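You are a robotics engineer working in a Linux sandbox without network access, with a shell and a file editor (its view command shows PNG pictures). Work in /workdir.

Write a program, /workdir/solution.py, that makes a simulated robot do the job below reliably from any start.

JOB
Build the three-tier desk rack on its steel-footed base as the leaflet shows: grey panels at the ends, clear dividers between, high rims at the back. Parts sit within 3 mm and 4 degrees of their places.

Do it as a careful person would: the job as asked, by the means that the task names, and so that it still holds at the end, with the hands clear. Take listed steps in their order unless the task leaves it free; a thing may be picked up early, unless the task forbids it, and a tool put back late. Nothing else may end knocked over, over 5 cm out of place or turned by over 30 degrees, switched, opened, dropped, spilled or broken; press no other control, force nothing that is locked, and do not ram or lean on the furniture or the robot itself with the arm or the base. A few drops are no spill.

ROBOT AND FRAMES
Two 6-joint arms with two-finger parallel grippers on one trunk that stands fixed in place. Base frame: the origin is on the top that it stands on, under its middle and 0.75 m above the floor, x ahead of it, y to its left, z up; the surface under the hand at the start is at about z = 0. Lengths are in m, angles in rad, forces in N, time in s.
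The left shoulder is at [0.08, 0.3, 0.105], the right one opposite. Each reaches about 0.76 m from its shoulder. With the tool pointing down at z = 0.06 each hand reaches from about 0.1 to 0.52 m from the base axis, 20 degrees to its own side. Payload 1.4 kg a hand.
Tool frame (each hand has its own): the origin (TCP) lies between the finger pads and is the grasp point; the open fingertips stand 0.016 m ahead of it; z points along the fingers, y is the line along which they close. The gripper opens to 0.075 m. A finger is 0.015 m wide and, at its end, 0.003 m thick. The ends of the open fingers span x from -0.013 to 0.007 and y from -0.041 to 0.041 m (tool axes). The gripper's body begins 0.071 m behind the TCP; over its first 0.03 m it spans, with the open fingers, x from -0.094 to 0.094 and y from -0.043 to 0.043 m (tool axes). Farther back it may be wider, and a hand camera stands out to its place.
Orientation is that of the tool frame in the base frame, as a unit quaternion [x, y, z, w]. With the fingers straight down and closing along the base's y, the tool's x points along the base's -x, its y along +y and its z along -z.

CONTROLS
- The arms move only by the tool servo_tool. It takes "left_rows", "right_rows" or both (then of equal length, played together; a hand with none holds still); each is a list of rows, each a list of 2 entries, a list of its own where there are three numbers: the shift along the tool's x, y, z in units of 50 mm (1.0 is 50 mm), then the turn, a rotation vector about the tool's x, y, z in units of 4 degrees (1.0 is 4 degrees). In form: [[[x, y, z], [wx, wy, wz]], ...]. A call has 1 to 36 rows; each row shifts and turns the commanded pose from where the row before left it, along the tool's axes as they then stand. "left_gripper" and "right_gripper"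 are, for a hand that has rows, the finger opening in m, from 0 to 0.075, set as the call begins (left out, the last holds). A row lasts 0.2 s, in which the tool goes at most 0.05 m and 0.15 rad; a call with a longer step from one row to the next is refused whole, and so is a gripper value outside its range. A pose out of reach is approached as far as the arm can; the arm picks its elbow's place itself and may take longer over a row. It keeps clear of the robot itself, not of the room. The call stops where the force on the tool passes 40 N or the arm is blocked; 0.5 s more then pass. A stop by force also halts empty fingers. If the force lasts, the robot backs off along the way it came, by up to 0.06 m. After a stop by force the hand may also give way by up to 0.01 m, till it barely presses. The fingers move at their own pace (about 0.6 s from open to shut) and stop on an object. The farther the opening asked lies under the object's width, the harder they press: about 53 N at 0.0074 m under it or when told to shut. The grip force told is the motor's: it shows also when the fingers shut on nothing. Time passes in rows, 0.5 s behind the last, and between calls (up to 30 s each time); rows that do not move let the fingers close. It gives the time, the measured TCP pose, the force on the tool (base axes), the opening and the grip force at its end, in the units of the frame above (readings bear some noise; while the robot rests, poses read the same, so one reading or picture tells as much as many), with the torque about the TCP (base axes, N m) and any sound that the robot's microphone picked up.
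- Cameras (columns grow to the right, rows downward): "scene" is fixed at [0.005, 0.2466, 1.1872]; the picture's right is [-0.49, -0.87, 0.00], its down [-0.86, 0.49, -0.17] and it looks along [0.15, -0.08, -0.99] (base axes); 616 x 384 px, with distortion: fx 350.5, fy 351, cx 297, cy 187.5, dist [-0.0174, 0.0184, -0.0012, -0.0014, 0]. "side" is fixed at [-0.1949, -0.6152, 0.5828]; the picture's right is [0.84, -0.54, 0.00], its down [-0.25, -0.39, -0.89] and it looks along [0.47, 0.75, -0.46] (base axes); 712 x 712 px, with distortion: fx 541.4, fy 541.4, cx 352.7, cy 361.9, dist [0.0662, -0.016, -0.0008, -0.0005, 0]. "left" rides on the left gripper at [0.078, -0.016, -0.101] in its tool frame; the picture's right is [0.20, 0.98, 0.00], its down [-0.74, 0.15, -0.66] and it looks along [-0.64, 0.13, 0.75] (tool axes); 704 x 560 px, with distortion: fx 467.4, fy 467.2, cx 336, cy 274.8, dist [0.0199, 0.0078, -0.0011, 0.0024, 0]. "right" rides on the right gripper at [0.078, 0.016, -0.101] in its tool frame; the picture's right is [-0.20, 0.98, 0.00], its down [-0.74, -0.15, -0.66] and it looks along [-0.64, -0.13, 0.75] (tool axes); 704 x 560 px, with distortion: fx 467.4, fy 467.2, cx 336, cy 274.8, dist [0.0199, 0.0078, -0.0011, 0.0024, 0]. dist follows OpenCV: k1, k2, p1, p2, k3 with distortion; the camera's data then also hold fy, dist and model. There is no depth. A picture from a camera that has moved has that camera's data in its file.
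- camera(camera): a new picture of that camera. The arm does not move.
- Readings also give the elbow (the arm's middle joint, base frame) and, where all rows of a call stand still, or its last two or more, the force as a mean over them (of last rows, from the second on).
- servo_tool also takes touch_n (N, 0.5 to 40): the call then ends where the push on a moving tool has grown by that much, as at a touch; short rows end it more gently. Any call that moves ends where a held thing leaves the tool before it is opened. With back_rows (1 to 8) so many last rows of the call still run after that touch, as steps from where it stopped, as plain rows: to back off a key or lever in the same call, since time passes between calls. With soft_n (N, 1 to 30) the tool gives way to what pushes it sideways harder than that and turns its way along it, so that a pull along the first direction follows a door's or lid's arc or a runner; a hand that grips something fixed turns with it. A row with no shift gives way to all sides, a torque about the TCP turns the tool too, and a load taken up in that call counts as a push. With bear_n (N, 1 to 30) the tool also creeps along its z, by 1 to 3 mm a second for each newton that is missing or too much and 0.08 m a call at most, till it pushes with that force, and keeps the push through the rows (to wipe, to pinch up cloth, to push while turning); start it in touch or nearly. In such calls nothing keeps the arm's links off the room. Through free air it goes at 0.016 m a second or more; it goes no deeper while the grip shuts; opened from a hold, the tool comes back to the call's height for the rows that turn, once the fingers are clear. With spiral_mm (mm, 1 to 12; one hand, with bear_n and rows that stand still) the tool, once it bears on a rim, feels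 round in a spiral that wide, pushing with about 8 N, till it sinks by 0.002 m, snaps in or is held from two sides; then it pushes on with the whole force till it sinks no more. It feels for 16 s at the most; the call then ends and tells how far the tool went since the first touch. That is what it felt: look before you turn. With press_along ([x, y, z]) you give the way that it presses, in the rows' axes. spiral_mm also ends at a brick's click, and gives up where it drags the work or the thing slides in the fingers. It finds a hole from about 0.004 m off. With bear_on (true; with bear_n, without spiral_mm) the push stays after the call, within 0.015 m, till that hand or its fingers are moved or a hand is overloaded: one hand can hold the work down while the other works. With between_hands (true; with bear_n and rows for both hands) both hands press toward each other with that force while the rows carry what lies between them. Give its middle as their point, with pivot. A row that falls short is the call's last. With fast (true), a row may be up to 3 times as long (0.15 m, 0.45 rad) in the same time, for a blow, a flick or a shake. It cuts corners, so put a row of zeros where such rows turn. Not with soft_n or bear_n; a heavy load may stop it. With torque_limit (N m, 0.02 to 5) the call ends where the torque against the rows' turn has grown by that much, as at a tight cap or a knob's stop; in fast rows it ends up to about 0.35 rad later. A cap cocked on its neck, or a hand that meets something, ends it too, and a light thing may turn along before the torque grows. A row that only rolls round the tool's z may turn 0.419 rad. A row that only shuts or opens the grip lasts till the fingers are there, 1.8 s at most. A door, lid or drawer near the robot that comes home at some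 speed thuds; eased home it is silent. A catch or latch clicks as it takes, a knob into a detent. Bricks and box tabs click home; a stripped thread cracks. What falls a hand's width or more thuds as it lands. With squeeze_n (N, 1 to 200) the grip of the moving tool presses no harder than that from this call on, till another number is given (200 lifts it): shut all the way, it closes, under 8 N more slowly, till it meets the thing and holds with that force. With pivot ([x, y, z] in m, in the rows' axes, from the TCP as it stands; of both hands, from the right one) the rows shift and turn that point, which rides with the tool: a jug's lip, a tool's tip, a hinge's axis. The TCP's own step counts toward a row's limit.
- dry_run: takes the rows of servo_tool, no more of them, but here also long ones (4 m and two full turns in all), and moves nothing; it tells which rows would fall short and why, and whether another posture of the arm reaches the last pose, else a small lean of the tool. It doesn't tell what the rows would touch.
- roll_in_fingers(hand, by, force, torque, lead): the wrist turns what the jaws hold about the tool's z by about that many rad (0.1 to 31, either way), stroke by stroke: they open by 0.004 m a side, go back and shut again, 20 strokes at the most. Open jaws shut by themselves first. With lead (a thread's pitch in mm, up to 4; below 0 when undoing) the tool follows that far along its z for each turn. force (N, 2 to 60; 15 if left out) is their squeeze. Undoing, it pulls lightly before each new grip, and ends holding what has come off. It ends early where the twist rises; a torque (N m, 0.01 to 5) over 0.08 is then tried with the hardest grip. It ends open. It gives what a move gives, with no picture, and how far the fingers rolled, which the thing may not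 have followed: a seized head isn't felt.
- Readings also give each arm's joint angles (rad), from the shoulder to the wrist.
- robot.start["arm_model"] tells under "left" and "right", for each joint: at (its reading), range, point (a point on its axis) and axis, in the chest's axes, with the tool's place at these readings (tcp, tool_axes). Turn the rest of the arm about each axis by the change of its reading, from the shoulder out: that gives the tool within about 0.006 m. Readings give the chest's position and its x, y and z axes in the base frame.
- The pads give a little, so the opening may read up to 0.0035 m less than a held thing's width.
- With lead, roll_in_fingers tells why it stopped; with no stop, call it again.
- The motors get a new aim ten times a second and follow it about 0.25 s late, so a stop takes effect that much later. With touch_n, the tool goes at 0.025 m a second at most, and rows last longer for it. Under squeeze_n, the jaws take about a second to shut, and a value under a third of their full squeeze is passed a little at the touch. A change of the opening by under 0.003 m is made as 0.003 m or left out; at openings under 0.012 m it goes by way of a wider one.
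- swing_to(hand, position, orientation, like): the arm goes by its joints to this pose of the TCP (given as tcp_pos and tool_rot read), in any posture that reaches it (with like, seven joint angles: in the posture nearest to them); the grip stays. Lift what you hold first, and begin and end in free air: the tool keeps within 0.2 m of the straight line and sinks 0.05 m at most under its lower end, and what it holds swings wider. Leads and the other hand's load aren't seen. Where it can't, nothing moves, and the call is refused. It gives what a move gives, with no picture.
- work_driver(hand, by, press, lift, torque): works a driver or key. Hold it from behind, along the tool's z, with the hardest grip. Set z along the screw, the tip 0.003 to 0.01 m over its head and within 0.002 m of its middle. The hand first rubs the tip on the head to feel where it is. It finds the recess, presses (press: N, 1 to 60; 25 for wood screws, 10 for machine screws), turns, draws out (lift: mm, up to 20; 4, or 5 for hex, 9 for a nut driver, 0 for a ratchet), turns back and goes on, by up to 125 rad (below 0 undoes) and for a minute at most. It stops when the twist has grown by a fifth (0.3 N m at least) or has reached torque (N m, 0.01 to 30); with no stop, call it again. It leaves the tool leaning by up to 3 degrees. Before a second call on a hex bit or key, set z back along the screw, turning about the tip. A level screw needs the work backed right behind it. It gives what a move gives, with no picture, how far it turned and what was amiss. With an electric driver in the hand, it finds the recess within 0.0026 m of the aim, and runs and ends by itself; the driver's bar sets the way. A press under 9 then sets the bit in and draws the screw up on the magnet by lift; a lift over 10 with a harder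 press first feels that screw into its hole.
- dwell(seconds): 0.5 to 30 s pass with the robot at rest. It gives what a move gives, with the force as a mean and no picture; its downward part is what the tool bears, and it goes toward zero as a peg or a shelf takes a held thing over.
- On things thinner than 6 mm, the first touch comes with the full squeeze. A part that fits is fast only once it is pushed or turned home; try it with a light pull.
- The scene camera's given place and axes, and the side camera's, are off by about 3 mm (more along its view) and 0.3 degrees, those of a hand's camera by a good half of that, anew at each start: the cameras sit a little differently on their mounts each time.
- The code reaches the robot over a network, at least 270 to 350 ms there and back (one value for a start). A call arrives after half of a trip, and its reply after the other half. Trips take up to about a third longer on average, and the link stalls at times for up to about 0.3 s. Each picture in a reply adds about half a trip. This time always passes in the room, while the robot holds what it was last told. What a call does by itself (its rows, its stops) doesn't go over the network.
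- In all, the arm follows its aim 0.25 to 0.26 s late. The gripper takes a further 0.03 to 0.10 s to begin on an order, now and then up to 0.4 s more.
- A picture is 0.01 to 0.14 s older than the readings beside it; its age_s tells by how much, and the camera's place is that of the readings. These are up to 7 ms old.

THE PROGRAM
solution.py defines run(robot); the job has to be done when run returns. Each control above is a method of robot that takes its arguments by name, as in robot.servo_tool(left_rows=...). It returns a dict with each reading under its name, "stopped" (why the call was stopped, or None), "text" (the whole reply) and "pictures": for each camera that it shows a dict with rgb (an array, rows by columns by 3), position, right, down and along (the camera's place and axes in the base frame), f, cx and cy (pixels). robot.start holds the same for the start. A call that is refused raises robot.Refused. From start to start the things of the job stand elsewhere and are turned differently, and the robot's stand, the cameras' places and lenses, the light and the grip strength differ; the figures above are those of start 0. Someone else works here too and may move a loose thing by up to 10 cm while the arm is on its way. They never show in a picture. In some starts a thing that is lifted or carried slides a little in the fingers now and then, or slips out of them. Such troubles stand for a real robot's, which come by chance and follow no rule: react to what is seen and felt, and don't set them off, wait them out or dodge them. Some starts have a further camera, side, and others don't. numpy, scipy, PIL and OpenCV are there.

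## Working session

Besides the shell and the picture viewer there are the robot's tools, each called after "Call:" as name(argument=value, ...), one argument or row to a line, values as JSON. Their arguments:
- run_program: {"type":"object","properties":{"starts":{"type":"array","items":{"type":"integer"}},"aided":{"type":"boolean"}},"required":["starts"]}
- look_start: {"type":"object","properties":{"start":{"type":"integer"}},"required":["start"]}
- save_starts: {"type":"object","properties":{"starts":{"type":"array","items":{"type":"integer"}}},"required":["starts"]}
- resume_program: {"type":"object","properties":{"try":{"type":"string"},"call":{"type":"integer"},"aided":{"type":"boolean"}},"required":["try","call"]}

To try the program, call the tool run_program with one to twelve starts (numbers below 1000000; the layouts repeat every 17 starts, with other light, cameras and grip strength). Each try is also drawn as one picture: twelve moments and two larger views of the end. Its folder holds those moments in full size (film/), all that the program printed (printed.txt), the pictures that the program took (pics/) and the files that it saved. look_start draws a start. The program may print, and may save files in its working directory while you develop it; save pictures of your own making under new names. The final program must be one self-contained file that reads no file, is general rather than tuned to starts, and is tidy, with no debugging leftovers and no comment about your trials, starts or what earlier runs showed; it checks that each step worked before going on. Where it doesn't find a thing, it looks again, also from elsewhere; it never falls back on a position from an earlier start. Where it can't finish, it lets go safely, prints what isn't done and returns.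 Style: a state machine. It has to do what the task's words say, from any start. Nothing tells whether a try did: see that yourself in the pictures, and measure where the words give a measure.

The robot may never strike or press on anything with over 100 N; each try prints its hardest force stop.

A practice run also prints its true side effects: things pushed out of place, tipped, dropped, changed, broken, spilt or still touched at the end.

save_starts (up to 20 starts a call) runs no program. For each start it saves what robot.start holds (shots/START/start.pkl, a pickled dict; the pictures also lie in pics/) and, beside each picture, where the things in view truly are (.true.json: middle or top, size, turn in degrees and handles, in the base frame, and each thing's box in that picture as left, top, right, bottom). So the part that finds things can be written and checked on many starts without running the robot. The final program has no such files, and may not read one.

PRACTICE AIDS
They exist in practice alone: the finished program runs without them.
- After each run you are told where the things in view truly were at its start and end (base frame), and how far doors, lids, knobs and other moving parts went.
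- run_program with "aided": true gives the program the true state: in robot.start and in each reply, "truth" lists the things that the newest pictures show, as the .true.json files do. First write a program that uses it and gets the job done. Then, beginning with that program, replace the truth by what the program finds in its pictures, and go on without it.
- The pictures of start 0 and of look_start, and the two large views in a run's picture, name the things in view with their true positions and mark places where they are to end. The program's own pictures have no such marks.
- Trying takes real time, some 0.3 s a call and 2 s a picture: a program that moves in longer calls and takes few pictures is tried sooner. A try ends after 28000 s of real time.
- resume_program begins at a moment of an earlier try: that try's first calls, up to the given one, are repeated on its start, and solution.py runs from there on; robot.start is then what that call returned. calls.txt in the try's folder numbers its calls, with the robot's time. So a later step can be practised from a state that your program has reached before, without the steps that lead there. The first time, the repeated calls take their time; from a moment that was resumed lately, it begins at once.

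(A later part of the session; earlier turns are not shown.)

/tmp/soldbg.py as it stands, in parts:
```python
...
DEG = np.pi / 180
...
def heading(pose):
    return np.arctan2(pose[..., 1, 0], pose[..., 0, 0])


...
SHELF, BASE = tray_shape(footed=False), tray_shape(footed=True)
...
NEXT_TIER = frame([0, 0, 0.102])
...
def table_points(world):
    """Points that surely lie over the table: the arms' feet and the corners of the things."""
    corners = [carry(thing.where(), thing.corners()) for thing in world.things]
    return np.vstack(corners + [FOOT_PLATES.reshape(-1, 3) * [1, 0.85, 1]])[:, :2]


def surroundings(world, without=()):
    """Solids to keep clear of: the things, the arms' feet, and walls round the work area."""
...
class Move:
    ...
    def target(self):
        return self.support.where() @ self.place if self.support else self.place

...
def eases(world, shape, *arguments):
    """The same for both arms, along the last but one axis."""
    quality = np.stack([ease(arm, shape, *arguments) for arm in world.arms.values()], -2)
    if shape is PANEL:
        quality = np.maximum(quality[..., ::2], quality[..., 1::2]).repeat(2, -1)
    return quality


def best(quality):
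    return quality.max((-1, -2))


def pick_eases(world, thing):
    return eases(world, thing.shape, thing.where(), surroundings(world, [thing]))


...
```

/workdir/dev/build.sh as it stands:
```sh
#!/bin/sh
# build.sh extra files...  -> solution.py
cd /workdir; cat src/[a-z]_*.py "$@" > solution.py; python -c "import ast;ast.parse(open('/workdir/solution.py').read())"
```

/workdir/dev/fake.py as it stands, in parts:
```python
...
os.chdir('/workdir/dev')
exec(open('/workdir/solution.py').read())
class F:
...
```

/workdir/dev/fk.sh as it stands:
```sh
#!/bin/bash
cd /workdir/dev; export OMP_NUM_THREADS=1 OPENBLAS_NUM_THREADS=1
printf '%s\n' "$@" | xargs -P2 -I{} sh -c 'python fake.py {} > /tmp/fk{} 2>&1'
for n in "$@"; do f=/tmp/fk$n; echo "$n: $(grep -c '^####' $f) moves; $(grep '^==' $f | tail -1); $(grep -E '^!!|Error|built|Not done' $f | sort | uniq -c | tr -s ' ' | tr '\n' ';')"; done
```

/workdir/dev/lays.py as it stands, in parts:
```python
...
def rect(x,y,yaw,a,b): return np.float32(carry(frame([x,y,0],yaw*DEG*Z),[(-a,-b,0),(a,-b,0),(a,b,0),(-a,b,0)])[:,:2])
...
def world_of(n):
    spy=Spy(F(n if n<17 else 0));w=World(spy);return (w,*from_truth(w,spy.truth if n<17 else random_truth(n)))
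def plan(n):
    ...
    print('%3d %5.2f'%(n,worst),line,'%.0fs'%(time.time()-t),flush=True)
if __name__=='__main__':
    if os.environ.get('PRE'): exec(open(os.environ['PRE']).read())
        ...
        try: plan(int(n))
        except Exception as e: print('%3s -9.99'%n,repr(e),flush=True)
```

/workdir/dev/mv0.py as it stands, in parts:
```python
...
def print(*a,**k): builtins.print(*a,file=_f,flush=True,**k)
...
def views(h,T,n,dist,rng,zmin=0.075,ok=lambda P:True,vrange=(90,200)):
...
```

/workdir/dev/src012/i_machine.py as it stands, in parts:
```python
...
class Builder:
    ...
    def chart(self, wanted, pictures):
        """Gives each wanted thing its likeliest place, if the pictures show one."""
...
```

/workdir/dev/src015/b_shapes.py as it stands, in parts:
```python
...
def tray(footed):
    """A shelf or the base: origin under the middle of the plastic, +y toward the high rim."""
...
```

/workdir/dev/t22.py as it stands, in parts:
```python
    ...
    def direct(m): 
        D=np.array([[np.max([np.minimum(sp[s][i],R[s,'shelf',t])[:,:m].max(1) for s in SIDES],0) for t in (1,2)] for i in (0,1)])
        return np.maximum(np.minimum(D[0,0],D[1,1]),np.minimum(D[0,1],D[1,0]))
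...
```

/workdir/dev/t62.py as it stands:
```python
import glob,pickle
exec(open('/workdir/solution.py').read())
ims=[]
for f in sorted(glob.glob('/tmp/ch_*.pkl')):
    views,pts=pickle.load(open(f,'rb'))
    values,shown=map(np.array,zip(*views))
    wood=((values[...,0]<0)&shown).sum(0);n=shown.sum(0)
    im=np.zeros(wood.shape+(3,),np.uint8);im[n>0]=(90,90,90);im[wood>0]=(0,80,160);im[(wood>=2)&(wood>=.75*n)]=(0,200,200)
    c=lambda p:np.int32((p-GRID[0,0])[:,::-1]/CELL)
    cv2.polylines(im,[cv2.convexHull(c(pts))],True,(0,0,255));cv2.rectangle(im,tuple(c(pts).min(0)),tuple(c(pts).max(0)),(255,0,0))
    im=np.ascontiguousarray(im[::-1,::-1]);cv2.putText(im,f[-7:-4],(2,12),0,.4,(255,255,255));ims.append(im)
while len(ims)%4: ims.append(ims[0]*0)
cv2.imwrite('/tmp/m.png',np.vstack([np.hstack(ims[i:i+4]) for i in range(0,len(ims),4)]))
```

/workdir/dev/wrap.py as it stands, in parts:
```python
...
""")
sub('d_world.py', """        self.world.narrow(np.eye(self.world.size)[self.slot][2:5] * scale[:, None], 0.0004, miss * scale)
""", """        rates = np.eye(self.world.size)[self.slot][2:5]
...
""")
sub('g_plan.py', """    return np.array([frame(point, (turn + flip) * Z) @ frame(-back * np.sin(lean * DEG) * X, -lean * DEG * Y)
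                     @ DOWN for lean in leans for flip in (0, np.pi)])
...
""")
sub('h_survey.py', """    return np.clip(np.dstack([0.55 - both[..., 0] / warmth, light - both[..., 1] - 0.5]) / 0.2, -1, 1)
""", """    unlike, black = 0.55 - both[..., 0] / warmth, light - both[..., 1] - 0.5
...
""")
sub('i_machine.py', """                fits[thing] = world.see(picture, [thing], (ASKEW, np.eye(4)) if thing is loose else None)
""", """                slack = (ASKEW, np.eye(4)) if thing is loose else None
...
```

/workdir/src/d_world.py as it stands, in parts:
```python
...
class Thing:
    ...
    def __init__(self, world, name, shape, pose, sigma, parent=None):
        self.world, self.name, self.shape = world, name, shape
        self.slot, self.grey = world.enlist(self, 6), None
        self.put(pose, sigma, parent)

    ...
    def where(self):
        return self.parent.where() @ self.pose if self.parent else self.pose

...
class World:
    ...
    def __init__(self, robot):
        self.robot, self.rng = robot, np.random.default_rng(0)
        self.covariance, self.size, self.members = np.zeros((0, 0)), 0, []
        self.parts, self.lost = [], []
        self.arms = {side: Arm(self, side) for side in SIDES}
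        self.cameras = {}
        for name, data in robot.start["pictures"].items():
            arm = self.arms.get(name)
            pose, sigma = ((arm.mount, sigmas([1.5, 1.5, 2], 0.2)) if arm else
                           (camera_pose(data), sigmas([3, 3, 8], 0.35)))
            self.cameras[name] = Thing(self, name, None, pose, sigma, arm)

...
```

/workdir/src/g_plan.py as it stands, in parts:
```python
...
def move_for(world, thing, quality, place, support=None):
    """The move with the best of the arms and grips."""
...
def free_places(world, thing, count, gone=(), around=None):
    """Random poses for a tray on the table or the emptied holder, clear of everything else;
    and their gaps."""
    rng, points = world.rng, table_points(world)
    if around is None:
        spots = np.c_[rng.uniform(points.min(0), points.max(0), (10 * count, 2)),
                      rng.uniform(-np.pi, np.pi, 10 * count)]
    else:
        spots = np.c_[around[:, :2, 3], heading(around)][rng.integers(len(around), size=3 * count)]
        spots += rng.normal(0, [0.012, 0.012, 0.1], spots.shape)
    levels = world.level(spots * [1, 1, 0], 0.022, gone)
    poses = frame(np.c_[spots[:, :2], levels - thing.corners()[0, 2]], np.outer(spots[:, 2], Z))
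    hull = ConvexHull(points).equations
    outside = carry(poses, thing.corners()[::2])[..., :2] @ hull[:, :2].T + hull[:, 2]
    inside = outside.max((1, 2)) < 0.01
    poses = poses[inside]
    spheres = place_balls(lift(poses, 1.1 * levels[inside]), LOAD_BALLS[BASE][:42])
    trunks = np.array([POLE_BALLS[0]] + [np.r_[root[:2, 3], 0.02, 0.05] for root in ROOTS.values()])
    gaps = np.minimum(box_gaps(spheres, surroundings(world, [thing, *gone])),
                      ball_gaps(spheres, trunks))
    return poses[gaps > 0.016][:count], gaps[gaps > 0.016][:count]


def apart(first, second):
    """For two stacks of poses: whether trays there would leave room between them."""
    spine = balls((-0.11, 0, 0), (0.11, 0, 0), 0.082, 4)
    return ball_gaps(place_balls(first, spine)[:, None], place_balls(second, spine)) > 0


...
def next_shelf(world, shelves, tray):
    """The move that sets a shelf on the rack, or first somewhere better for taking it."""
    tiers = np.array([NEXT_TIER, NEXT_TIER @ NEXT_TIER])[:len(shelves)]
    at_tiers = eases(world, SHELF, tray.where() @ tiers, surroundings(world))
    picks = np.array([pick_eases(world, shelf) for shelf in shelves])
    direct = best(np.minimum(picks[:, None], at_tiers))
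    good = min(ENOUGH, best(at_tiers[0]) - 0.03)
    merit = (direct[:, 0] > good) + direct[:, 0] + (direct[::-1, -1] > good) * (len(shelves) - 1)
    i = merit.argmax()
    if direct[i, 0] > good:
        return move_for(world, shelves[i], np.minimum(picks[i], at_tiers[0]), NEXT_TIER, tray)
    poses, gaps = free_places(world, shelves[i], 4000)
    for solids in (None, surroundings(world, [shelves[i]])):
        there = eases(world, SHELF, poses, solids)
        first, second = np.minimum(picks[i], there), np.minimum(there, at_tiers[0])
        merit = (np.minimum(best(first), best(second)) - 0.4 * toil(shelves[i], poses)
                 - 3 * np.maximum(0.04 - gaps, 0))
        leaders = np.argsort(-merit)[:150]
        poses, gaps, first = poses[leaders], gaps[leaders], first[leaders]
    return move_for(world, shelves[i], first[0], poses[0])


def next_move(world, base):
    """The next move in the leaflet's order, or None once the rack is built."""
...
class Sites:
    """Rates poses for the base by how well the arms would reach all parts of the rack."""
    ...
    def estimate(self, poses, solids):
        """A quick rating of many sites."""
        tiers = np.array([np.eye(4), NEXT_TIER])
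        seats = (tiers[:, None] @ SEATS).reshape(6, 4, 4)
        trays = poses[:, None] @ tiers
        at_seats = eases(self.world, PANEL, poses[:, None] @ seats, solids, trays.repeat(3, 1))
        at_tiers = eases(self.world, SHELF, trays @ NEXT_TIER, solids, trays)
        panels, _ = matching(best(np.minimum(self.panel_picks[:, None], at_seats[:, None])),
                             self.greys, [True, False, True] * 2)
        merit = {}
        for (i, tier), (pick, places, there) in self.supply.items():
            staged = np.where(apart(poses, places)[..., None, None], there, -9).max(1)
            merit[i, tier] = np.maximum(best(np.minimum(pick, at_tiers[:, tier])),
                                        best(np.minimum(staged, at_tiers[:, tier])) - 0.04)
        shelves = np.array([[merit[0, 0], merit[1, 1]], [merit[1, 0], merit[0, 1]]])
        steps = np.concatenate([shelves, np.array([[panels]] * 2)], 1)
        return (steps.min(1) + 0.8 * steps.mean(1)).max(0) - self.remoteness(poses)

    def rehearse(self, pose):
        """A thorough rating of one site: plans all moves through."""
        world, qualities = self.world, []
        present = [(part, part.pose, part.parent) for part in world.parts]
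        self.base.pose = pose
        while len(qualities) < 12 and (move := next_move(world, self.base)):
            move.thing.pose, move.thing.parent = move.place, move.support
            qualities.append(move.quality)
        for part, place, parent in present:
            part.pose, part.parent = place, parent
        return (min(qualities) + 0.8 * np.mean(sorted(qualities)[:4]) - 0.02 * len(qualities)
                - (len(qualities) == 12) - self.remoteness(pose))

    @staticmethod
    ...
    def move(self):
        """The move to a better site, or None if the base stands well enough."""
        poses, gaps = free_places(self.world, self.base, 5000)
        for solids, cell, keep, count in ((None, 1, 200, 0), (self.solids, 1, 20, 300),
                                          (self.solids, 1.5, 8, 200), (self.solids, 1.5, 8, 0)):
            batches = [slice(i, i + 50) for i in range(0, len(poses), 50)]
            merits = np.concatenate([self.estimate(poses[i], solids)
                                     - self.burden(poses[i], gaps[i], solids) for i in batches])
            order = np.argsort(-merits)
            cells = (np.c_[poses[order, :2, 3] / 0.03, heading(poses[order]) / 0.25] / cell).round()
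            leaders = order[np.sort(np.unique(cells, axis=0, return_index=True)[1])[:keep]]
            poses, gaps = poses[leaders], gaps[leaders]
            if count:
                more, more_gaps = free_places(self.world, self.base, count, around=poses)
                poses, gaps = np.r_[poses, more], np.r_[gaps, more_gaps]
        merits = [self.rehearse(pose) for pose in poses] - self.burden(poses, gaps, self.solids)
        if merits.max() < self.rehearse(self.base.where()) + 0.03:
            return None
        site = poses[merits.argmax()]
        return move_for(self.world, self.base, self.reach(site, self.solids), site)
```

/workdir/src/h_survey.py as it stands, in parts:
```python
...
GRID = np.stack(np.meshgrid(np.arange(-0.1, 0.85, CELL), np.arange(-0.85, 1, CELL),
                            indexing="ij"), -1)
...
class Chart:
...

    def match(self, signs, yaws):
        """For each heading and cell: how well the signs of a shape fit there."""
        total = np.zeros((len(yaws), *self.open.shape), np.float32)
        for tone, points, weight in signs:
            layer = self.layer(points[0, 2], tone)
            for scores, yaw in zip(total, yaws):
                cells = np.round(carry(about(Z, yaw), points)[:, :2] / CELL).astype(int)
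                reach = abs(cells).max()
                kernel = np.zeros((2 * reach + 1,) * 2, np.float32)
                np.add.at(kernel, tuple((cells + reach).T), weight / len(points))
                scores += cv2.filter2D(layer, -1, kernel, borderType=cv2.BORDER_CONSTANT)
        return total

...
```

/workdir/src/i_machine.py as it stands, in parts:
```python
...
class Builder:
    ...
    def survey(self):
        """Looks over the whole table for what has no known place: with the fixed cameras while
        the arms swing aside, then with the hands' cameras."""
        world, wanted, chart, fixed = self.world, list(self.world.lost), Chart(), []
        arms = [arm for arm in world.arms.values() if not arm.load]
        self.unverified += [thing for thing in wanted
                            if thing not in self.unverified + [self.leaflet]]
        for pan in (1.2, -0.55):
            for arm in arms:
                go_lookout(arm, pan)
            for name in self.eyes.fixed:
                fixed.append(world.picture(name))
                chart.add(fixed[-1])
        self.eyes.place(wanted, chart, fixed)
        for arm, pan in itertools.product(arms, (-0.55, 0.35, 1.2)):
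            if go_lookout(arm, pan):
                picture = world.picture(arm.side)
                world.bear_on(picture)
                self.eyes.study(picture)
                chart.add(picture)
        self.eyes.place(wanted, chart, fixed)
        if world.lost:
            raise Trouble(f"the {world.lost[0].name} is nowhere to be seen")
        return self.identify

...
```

View /tmp/m.png

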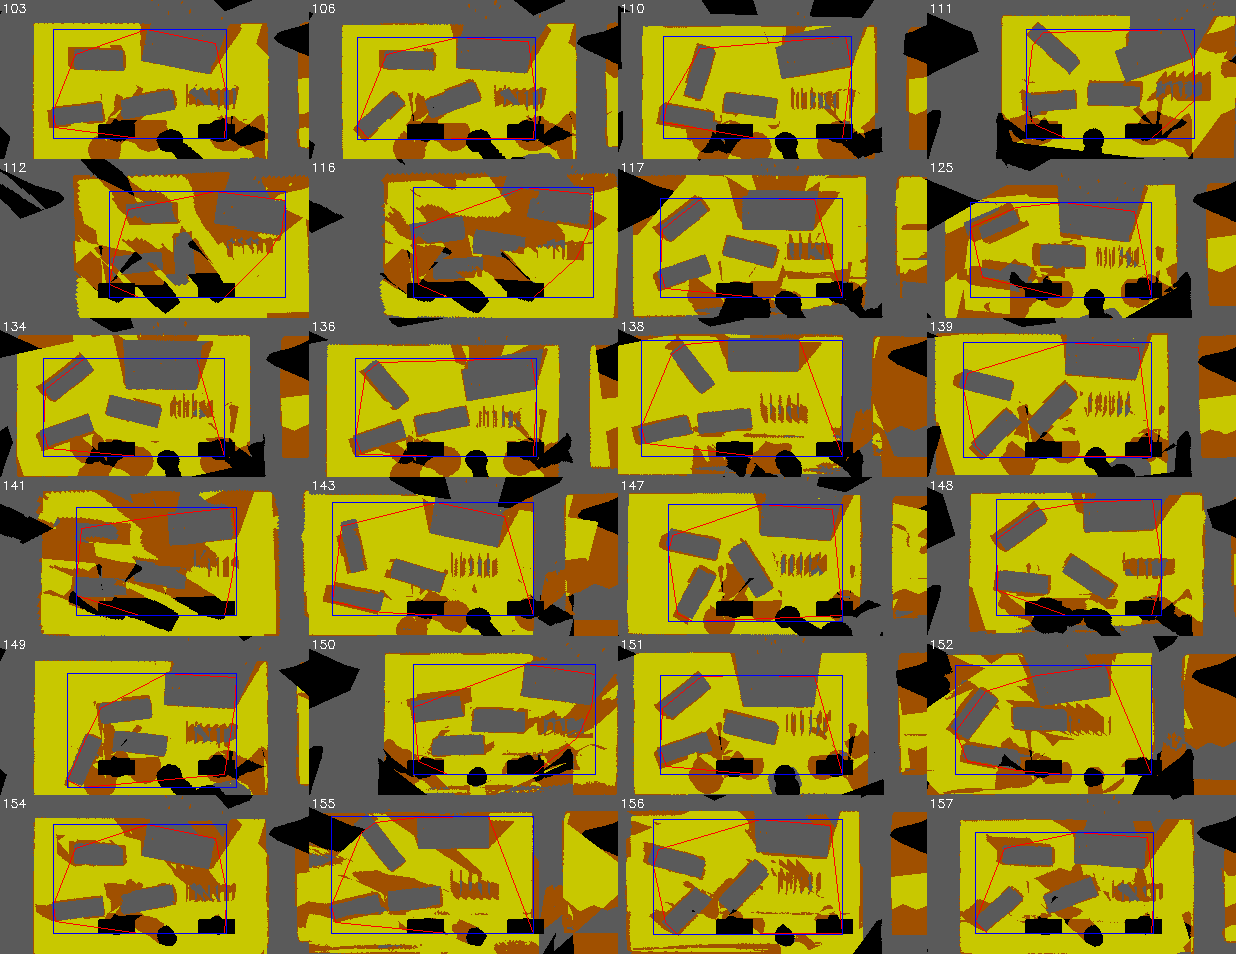

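```bash
cd /workdir && cat > dev/ed.py <<'EOF'
def sub(f, old, new):
    p='/workdir/src/'+f; s=open(p).read()
    assert s.count(old)==1, (f, old, s.count(old))
    open(p,'w').write(s.replace(old,new))
EOF
cd dev; python - <<'EOF'
from ed import sub
sub('d_world.py', """        self.parts, self.lost = [], []
""", """        self.parts, self.lost, self.table_top = [], [], np.zeros((0, 2))
""")
sub('h_survey.py', '''    def match(self, signs, yaws):
''', '''    def table_top(self, sure):
        """Points well within the bare table top, not far beyond some that surely lie over it."""
        values, shown = map(np.array, zip(*self.views[0]))
        bare = ((values[..., 0] < 0) & shown).sum(0) >= np.maximum(0.75 * shown.sum(0), 2)
        near = ((GRID > sure.min(0) - 0.06) & (GRID < sure.max(0) + 0.06)).all(2)
        return GRID[near & (cv2.erode(np.uint8(bare), np.ones((15, 15))) > 0)]

    def match(self, signs, yaws):
''')
sub('i_machine.py', """        self.eyes.place(wanted, chart, fixed)
        if world.lost:
""", """        self.eyes.place(wanted, chart, fixed)
        world.table_top = chart.table_top(table_points(world))
        if world.lost:
""")
sub('g_plan.py', """    rng, points = world.rng, table_points(world)
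""", """    rng, points = world.rng, np.r_[table_points(world), world.table_top]
""")
sub('g_plan.py', """    if direct[i, 0] > good:
        return move_for(world, shelves[i], np.minimum(picks[i], at_tiers[0]), NEXT_TIER, tray)
    poses, gaps = free_places(world, shelves[i], 4000)
""", """    straight = move_for(world, shelves[i], np.minimum(picks[i], at_tiers[0]), NEXT_TIER, tray)
    if straight.quality > good:
        return straight
    poses, gaps = free_places(world, shelves[i], 4000)
""")
sub('g_plan.py', """        poses, gaps, first = poses[leaders], gaps[leaders], first[leaders]
    return move_for(world, shelves[i], first[0], poses[0])
""", """        poses, gaps, first = poses[leaders], gaps[leaders], first[leaders]
    if not (merit > straight.quality - 0.03).any():
        return straight
    return move_for(world, shelves[i], first[0], poses[0])
""")
sub('g_plan.py', """            staged = np.where(apart(poses, places)[..., None, None], there, -9).max(1)
""", """            staged = np.where(apart(poses, places)[..., None, None], there, -9).max(1, initial=-9)
""")
sub('g_plan.py', """        self.base.pose = pose
        while len(qualities) < 12 and (move := next_move(world, self.base)):
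            move.thing.pose, move.thing.parent = move.place, move.support
            qualities.append(move.quality)
        for part, place, parent in present:
            part.pose, part.parent = place, parent
""", """        try:
            self.base.pose = pose
            while len(qualities) < 12 and (move := next_move(world, self.base)):
                move.thing.pose, move.thing.parent = move.place, move.support
                qualities.append(move.quality)
        finally:
            for part, place, parent in present:
                part.pose, part.parent = place, parent
""")
sub('g_plan.py', """        poses, gaps = free_places(self.world, self.base, 5000)
""", """        poses, gaps = free_places(self.world, self.base, 5000)
        if not len(poses):
            return None
""")
EOF
export OMP_NUM_THREADS=1 OPENBLAS_NUM_THREADS=1; ./build.sh dev/dbg.py; cat > t63.py <<'EOF'
import lays
from lays import *
t=lambda n,p:dict(name=n,centre=[p[0],p[1],0],yaw=p[2])
lays.random_truth=lambda k:[t('base',(0.202,0.16,83)),t('shelf',(0.18,0.51,157)),t('shelf',(0.383,0.248,-83)),t('leaflet',(0.522,-0.196,-92)),t('grey',(0.243,-0.225,0))]
import traceback
w,base,shelves,holder,panels=world_of(100)
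# no free places at all
g=Sites.__init__.__globals__;fp=g['free_places']
g['free_places']=lambda *a,**k:tuple(x[:0] for x in fp(*a,**k))
try: plan(100)
except Exception: traceback.print_exc()
g['free_places']=fp
plan(100)
wo=lays.world_of
def wide(n):
    r=wo(n);p=table_points(r[0]);r[0].table_top=np.array(list(itertools.product(*zip(p.min(0)-.04,p.max(0)+[0,.05]))));return r
lays.world_of=wide
plan(100)
EOF
python t63.py 2>&1 | tail -20
```

```text
100 -1.00 h0.24 -0.23 2s | l0 -1.00 r20 -0.05 r20 0.14 [l36 0.12] r20 -0.29 l40 -0.00 l30 0.04 [l36 -0.23] 4s
100  0.21 h0.24 -0.23 -> (0.24 0.01  -25) r 0.21 33s | r10 0.23 r10 0.26 r20 0.28 [l20 0.24] r30 0.26 r60 0.26 r30 0.28 [l42 0.26] 33s
100  0.21 h0.24 -0.23 -> (0.24 0.01  -25) r 0.21 50s | r10 0.23 r10 0.26 r20 0.28 [l20 0.24] r30 0.26 r60 0.26 r30 0.28 [l42 0.26] 50s
```

```bash
cd /workdir/dev; export OMP_NUM_THREADS=1 OPENBLAS_NUM_THREADS=1; cp ../solution.py /tmp/soldbg.py; ./build.sh; sed -i "s#exec(open('/workdir/solution.py').read())#exec(open(os.environ.get('SOL','/workdir/solution.py')).read())#" fake.py; cat > lays2.py <<'EOF'
# real layouts (n % 17) or random ones (n >= 5000), with one tray shoved
import lays,copy
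from lays import *
_rt=random_truth
def shoved(k):
    g=np.random.default_rng(k)
    T=_rt(k) if k>=5000 else copy.deepcopy(F(k%17).start['truth'])
    by=lambda n:[t for t in T if n in t['name']]
    h=np.mean([t['centre'] for t in by('grey')],0);trays=by('base')+by('shelf');lf=by('leaflet')[0]
    fixed=[rect(h[0],h[1],-90,.128,.046),rect(*lf['centre'][:2],lf['yaw'],.21,.096),rect(.06,.3,0,.04,.105),rect(.06,-.3,0,.04,.105),rect(0,0,0,.05,.05)]
    for _ in range(200):
        t=trays[g.integers(3)];a=g.uniform(0,2*np.pi);c=np.array(t['centre'][:2])+g.uniform(.05,.1)*np.array([np.cos(a),np.sin(a)])
        R=rect(*c,t['yaw'],.158,.06)
        if all(cv2.intersectConvexConvex(R,o)[0]<=0 for o in fixed+[rect(*u['centre'][:2],u['yaw'],.158,.06) for u in trays if u is not t]) and np.hypot(c[0]-.06,abs(c[1])-.3)<.59:
            t['centre']=[*c,0];break
    return T
lays.random_truth=shoved
wo=lays.world_of
def wide(n):
    r=wo(n);p=table_points(r[0]);r[0].table_top=np.array(list(itertools.product(*zip(p.min(0)-[.05,0],p.max(0)+[0,.05]))));return r
if os.environ.get('WIDE'): lays.world_of=wide
if __name__=='__main__':
  for n in sys.argv[1:]:
    try: plan(int(n))
    except Exception as e: print('%3s -9.99'%n,repr(e),flush=True)
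EOF
(seq 1020 1070; seq 5000 5016) | SOL=/tmp/soldbg.py WIDE=1 xargs -P2 -n4 python lays2.py > /tmp/wide.txt 2>&1; sort -k2 -n /tmp/wide.txt | head -14
```

```text
Still running in the background as job /tmp/bash_jobs.1000/e352c50fbbdb (pid 12559).
```

```bash
wc -l /tmp/wide.txt; sort -k2 -n /tmp/wide.txt | head -14
```

```text
63 /tmp/wide.txt
1026  0.01 h0.24 -0.12 -> (0.27 0.19  108) l 0.30 43s | r30 0.22 r20 0.25 l20 0.27 [l36 0.28] l40 0.04 r60 0.26 r60 0.27 [l20 0.17 stage END] [l42 0.01] 46s
1043  0.01 h0.24 -0.12 -> (0.21 0.09   -7) l 0.30 65s | l20 0.27 r20 0.28 r20 0.28 [l0 0.30 stage] [l36 0.28] r60 0.26 r40 0.28 r40 0.28 [l40 0.16 stage END] [l42 0.01] 70s
5004  0.01 h0.24 0.03 -> (0.28 0.43   76) l 0.13 44s | l10 0.25 l20 0.27 l20 0.29 [l36 0.28] l60 0.07 l40 0.10 l50 0.13 [l30 0.13 stage] [l42 0.01] 48s
5010  0.02 h0.24 -0.12 -> (0.26 0.18  108) l 0.30 104s | l20 0.23 r30 0.24 r20 0.27 [l36 0.27] l40 0.02 r60 0.26 r60 0.27 [l40 0.16 stage END] [l42 0.02] 106s
1060  0.06 h0.24 -0.12 -> (0.22 0.10  -10) l 0.30 48s | l30 0.27 r20 0.28 r20 0.28 [l0 0.30 stage] [l30 0.28] r60 0.26 r40 0.28 r40 0.28 [l40 0.16 stage END] [l42 0.06] 53s
1052  0.09 h0.29 -0.12 -> (0.24 0.10   -7) l 0.30 78s | r30 0.27 r20 0.28 l20 0.28 [l30 0.28] r60 0.26 r50 0.27 r40 0.28 [l40 0.16 stage END] [l42 0.09] 81s
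5006  0.09 h0.24 -0.38 -> (0.25 -0.05  133) r 0.30 52s | r10 0.23 r10 0.29 r10 0.29 [l30 0.28] r30 0.09 r30 0.26 r40 0.28 [r42 0.28 stage] [l42 0.28] 55s
5009  0.09 h0.24 -0.07 -> (0.27 0.18  -50) l 0.30 54s | r50 0.24 r50 0.24 r30 0.27 [l30 0.28] r60 0.09 r50 0.27 r40 0.28 [l0 0.30 stage] [l42 0.16] 58s
5011  0.09 h0.24 -0.17 -> (0.28 0.14  103) l 0.30 82s | r20 0.10 r10 0.12 l20 0.22 [l30 0.28] l40 0.09 r40 0.16 r50 0.27 [l10 0.23 stage] [l42 0.10] 85s
1028  0.11 h0.24 -0.17 -> (0.29 0.11    1) l 0.22 50s | r10 0.11 l30 0.27 r20 0.28 [l30 0.28] r30 0.21 r60 0.26 r40 0.28 [l10 0.29 stage] [l42 0.14] 52s
5000  0.11 h0.24 0.03 -> (0.36 0.32   48) l 0.22 50s | l30 0.27 l20 0.28 l10 0.28 [l30 0.28] l60 0.16 l40 0.22 l60 0.27 [l40 0.16 stage END] [l42 0.11] 53s
5003  0.11 h0.24 -0.12 -> (0.33 0.17   18) l 0.30 72s | r40 0.19 r20 0.21 l30 0.27 [l20 0.17 stage END] [l42 0.23] l60 0.12 l60 0.27 r50 0.27 [l20 0.17 stage END] [l42 0.11] 77s
1035  0.12 h0.29 -0.12 -> (0.20 0.11   70) l 0.30 71s | r0 0.15 l30 0.27 l20 0.29 [l40 0.16 stage END] [l42 0.18] l60 0.12 l30 0.13 l50 0.15 [l30 0.28 stageH] [r42 0.28] 76s
1036  0.12 h0.29 0.02 -> (0.37 0.40   59) l 0.30 63s | l30 0.27 l20 0.28 l20 0.29 [l0 0.30 stage] [l30 0.28] l60 0.12 l50 0.24 l60 0.27 [l40 0.16 stage END] [l42 0.16] 68s
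```

```bash
cd /workdir/dev; export OMP_NUM_THREADS=1 OPENBLAS_NUM_THREADS=1; cat > t64.py <<'EOF'
import lays2,lays
from lays import *
g=Sites.__init__.__globals__;ns=g['next_shelf']
def spy(world,shelves,tray):
    m=ns(world,shelves,tray)
    if len(shelves)==1:
        T=m.target();print('   top: at tier %.2f pick %.2f -> q %.2f'%(best(eases(world,SHELF,tray.where()@NEXT_TIER,surroundings(world))),best(pick_eases(world,shelves[0])),m.quality),'stage' if not m.support else '', '(%.2f %.2f %4.0f)'%(*T[:2,3],heading(T)/DEG))
    return m
g['next_shelf']=spy
rh=Sites.rehearse
def r2(s,p):
    v=rh(s,p);print('site (%.2f %.2f %4.0f) %.2f'%(*p[:2,3],heading(p)/DEG,v));return v
Sites.rehearse=r2
plan(int(sys.argv[1]))
EOF
SOL=/tmp/soldbg.py WIDE=1 python t64.py 1043 > /tmp/a1 & SOL=/tmp/soldbg.py WIDE=1 python t64.py 1026 > /tmp/a2; wait; cat /tmp/a1; tail -12 /tmp/a2
```

```text
   top: at tier 0.04 pick -0.25 -> q -0.25 stage (0.51 0.66 -109)
   top: at tier 0.04 pick 0.16 -> q 0.16 stage (0.49 0.68 -114)
   top: at tier 0.04 pick 0.17 -> q 0.04  (0.26 0.19  111)
site (0.26 0.19  111) -0.46
   top: at tier 0.01 pick 0.16 -> q 0.13 stage (0.44 0.61  -24)
   top: at tier 0.01 pick 0.17 -> q 0.01  (0.21 0.09   -7)
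site (0.21 0.09   -7) -0.06
   top: at tier 0.03 pick -0.62 -> q -0.62 stage (0.49 0.64 -110)
   top: at tier 0.03 pick 0.16 -> q 0.10 stage (0.46 0.66 -135)
   top: at tier 0.03 pick 0.18 -> q 0.03  (0.26 0.20  115)
site (0.26 0.20  115) -0.91
   top: at tier -0.02 pick 0.16 -> q 0.16 stage (0.46 0.55  -38)
   top: at tier -0.02 pick 0.17 -> q -0.02  (0.20 0.09   -9)
site (0.20 0.09   -9) -0.08
   top: at tier 0.04 pick 0.16 -> q 0.11 stage (0.45 0.59  -27)
   top: at tier 0.04 pick 0.17 -> q 0.04  (0.30 0.25   31)
site (0.30 0.25   31) -0.20
   top: at tier -0.02 pick -0.78 -> q -0.78 stage (0.49 0.63 -101)
   top: at tier -0.02 pick 0.16 -> q 0.16 stage (0.44 0.62 -125)
   top: at tier -0.02 pick 0.17 -> q -0.02  (0.25 0.20  110)
site (0.25 0.20  110) -1.12
   top: at tier 0.12 pick 0.16 -> q 0.16 stage (0.43 0.57  -33)
   top: at tier 0.12 pick 0.19 -> q 0.12  (0.33 0.28   35)
site (0.33 0.28   35) -0.27
   top: at tier 0.04 pick 0.16 -> q 0.16 stage (0.44 0.60  -27)
   top: at tier 0.04 pick 0.17 -> q 0.04  (0.30 0.25   31)
site (0.30 0.25   31) -0.26
   top: at tier -0.40 pick 0.16 -> q -0.18 stage (0.43 0.58  -27)
   top: at tier -0.40 pick 0.28 -> q -0.40  (0.27 0.21  -92)
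site (0.27 0.21  -92) -0.74
   top: at tier 0.01 pick 0.16 -> q 0.16 stage (0.45 0.55  -37)
   top: at tier 0.01 pick 0.17 -> q 0.01  (0.21 0.09   -7)
1043  0.01 h0.24 -0.12 -> (0.21 0.09   -7) l 0.30 107s | l20 0.27 r20 0.28 r20 0.28 [l0 0.30 stage] [l36 0.28] r60 0.26 r40 0.28 r40 0.28 [l40 0.16 stage END] [l42 0.01] 113s
site (0.25 0.22  119) -0.18
   top: at tier -0.01 pick 0.17 -> q 0.17 stage (0.40 0.62  -74)
   top: at tier -0.01 pick 0.28 -> q -0.01  (0.33 0.28 -143)
site (0.33 0.28 -143) -0.26
   top: at tier -0.05 pick 0.16 -> q -0.06  (0.25 0.21  111)
site (0.25 0.21  111) -0.16
   top: at tier -0.40 pick 0.17 -> q 0.16 stage (0.41 0.62  -26)
   top: at tier -0.40 pick 0.17 -> q -0.40  (0.27 0.21  -92)
site (0.27 0.21  -92) -0.67
   top: at tier 0.01 pick 0.17 -> q 0.17 stage (0.41 0.62  -75)
   top: at tier 0.01 pick 0.22 -> q 0.01  (0.27 0.19  108)
1026  0.01 h0.24 -0.12 -> (0.27 0.19  108) l 0.30 80s | r30 0.22 r20 0.25 l20 0.27 [l36 0.28] l40 0.04 r60 0.26 r60 0.27 [l20 0.17 stage END] [l42 0.01] 83s
```

```bash
cd /workdir/dev; export OMP_NUM_THREADS=1 OPENBLAS_NUM_THREADS=1; sort -k2 -n /tmp/wide.txt | head -14 | awk '{print $1}' | SOL=/tmp/soldbg.py xargs -P2 -n1 python lays2.py > /tmp/narrow.txt 2>&1; sort -k2 -n /tmp/narrow.txt; awk '{s+=$2; t+=$NF} END {print NR, s/NR, t/NR}' /tmp/wide.txt; sort -k2 -n /tmp/wide.txt | head -3
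```

```text
5004 -0.06 h0.24 0.03 -> (0.28 0.42   76) l 0.13 56s | l10 0.25 l20 0.28 l20 0.29 [l36 0.28] l60 0.07 l40 0.09 l50 0.13 [l30 -0.06 stage] [l42 -0.00] 58s
1026  0.01 h0.24 -0.12 -> (0.26 0.19  112) l 0.30 65s | l20 0.23 r20 0.26 r30 0.27 [l30 0.28] l40 0.01 r60 0.26 r50 0.27 [l40 0.16 stage END] [l42 0.06] 68s
1060  0.03 h0.24 -0.12 -> (0.27 0.19  111) l 0.30 42s | l20 0.24 r30 0.25 r20 0.25 [l36 0.28] l40 0.04 r60 0.26 r60 0.27 [l42 0.03] 43s
1043  0.04 h0.24 -0.12 -> (0.21 0.09   -9) l 0.30 95s | l30 0.27 r20 0.28 r20 0.28 [l0 0.30 stage] [l30 0.28] r60 0.26 r40 0.28 r40 0.28 [l40 0.16 stage END] [l42 0.04] 101s
5010  0.04 h0.24 -0.12 -> (0.20 0.09  -11) l 0.30 51s | r20 0.28 r20 0.28 r20 0.28 [l10 0.29 stage] [l30 0.28] r60 0.26 r40 0.28 r40 0.28 [l20 0.17 stage END] [l42 0.04] 55s
5013  0.05 h0.24 -0.28 -> (0.21 0.04  128) l 0.30 56s | r20 0.23 r10 0.24 r10 0.28 [l20 0.29] r20 0.05 r30 0.23 r50 0.24 [l20 0.17 stage END] [l42 0.18] 59s
5003  0.07 h0.24 -0.12 -> (0.33 0.18   16) l 0.30 53s | r40 0.19 r20 0.21 l30 0.27 [l20 0.17 stage END] [l20 0.18] l60 0.07 r60 0.26 r60 0.27 [l10 0.29 stage] [l42 0.13] 56s
1052  0.09 h0.29 -0.12 -> (0.24 0.10   -6) l 0.30 69s | r30 0.27 r20 0.28 l20 0.28 [l30 0.28] r60 0.26 r50 0.27 r40 0.28 [l40 0.16 stage END] [l42 0.09] 72s
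5000  0.09 h0.24 0.03 -> (0.34 0.34   51) l 0.23 39s | l30 0.27 l20 0.28 l20 0.29 [l30 0.28] l60 0.09 l40 0.19 l60 0.22 [l20 0.15 stage END] [l42 0.11] 42s
5006  0.09 h0.24 -0.38 -> (0.25 -0.05  133) r 0.30 52s | r10 0.23 r10 0.29 r10 0.29 [l30 0.28] r30 0.09 r30 0.26 r40 0.28 [r42 0.28 stage] [l42 0.28] 54s
5011  0.09 h0.24 -0.17 -> (0.27 0.15  104) l 0.30 58s | r30 0.09 r10 0.11 l20 0.22 [l30 0.28] l40 0.09 r40 0.16 r50 0.27 [l10 0.29 stage] [l42 0.09] 60s
5012  0.09 h0.24 -0.38 -> (0.22 0.00  -53) r 0.29 43s | r20 0.12 r10 0.23 r10 0.29 [l20 0.26] r30 0.09 r40 0.22 r50 0.27 [l36 0.21] 43s
1028  0.11 h0.24 -0.17 -> (0.29 0.11    2) l 0.22 49s | r10 0.11 l30 0.27 r20 0.28 [l30 0.28] r30 0.20 r60 0.26 r40 0.28 [l10 0.29 stage] [l42 0.13] 51s
5009  0.19 h0.24 -0.07 -> (0.27 0.18  -45) l 0.30 41s | r50 0.24 r50 0.24 r30 0.27 [l30 0.28] r60 0.26 r60 0.26 r60 0.27 [l0 0.30 stage] [l42 0.19] 43s
68 0.178971 56.8529
1026  0.01 h0.24 -0.12 -> (0.27 0.19  108) l 0.30 43s | r30 0.22 r20 0.25 l20 0.27 [l36 0.28] l40 0.04 r60 0.26 r60 0.27 [l20 0.17 stage END] [l42 0.01] 46s
1043  0.01 h0.24 -0.12 -> (0.21 0.09   -7) l 0.30 65s | l20 0.27 r20 0.28 r20 0.28 [l0 0.30 stage] [l36 0.28] r60 0.26 r40 0.28 r40 0.28 [l40 0.16 stage END] [l42 0.01] 70s
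5004  0.01 h0.24 0.03 -> (0.28 0.43   76) l 0.13 44s | l10 0.25 l20 0.27 l20 0.29 [l36 0.28] l60 0.07 l40 0.10 l50 0.13 [l30 0.13 stage] [l42 0.01] 48s
```

```bash
cd /workdir/dev; sed -i 's#cv2.rectangle(im,tuple(c(pts).min(0)),tuple(c(pts).max(0)),(255,0,0))#C=Chart();C.views[0.0]=views;cv2.polylines(im,[cv2.convexHull(c(np.r_[pts,C.table_top(pts)]))],True,(255,0,0))#' t62.py; ./build.sh; python t62.py
```

```text
(no output)
```

View /tmp/m.png

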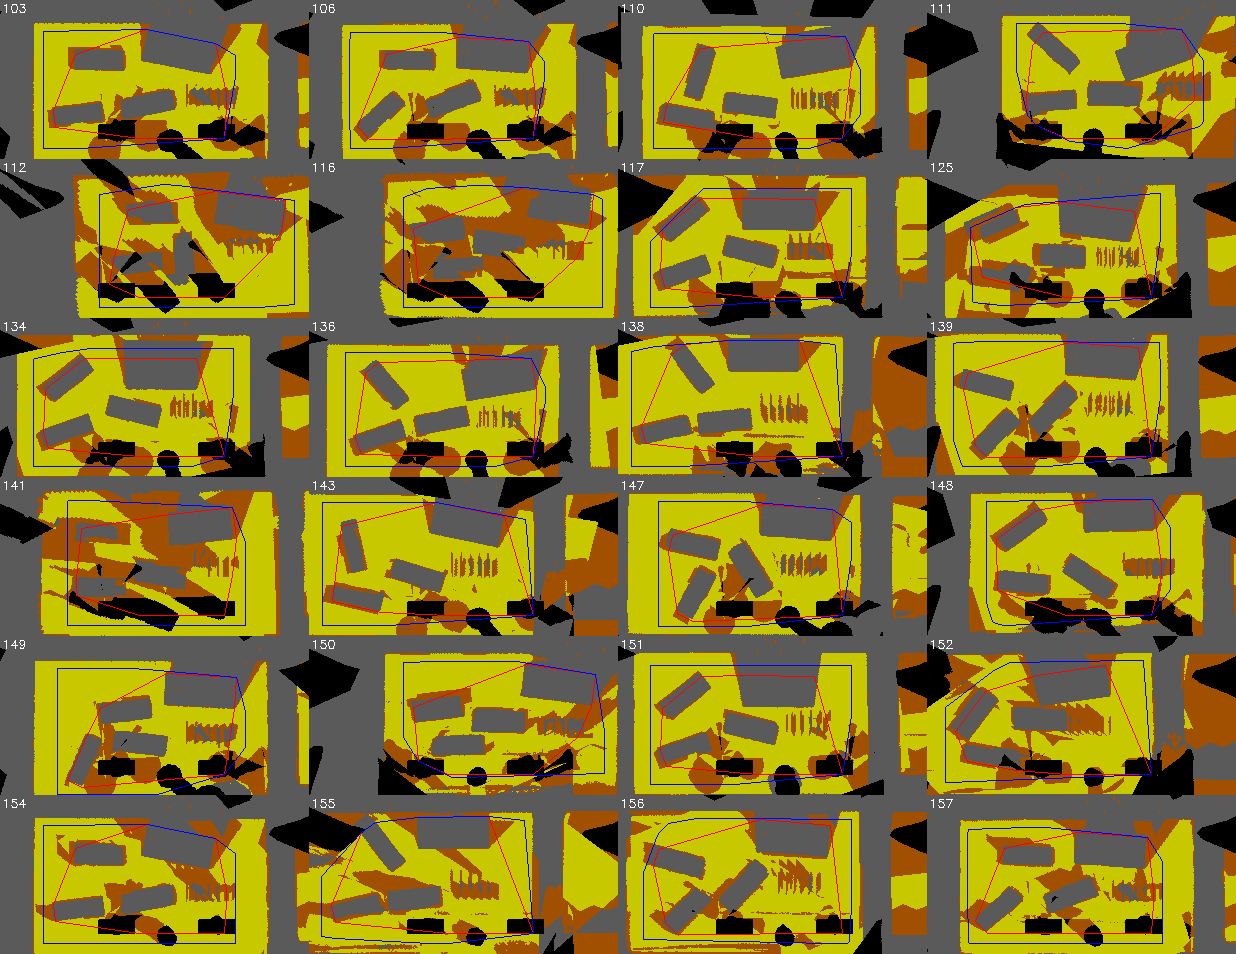

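```bash
cd /workdir; dev/build.sh dev/dbg.py; dev/fk.sh 13 6
```

```text
13: 0 moves; ;  1 AttributeError: 'F' object has no attribute 'last';
6: 0 moves; ;  1 AttributeError: 'F' object has no attribute 'last';
```

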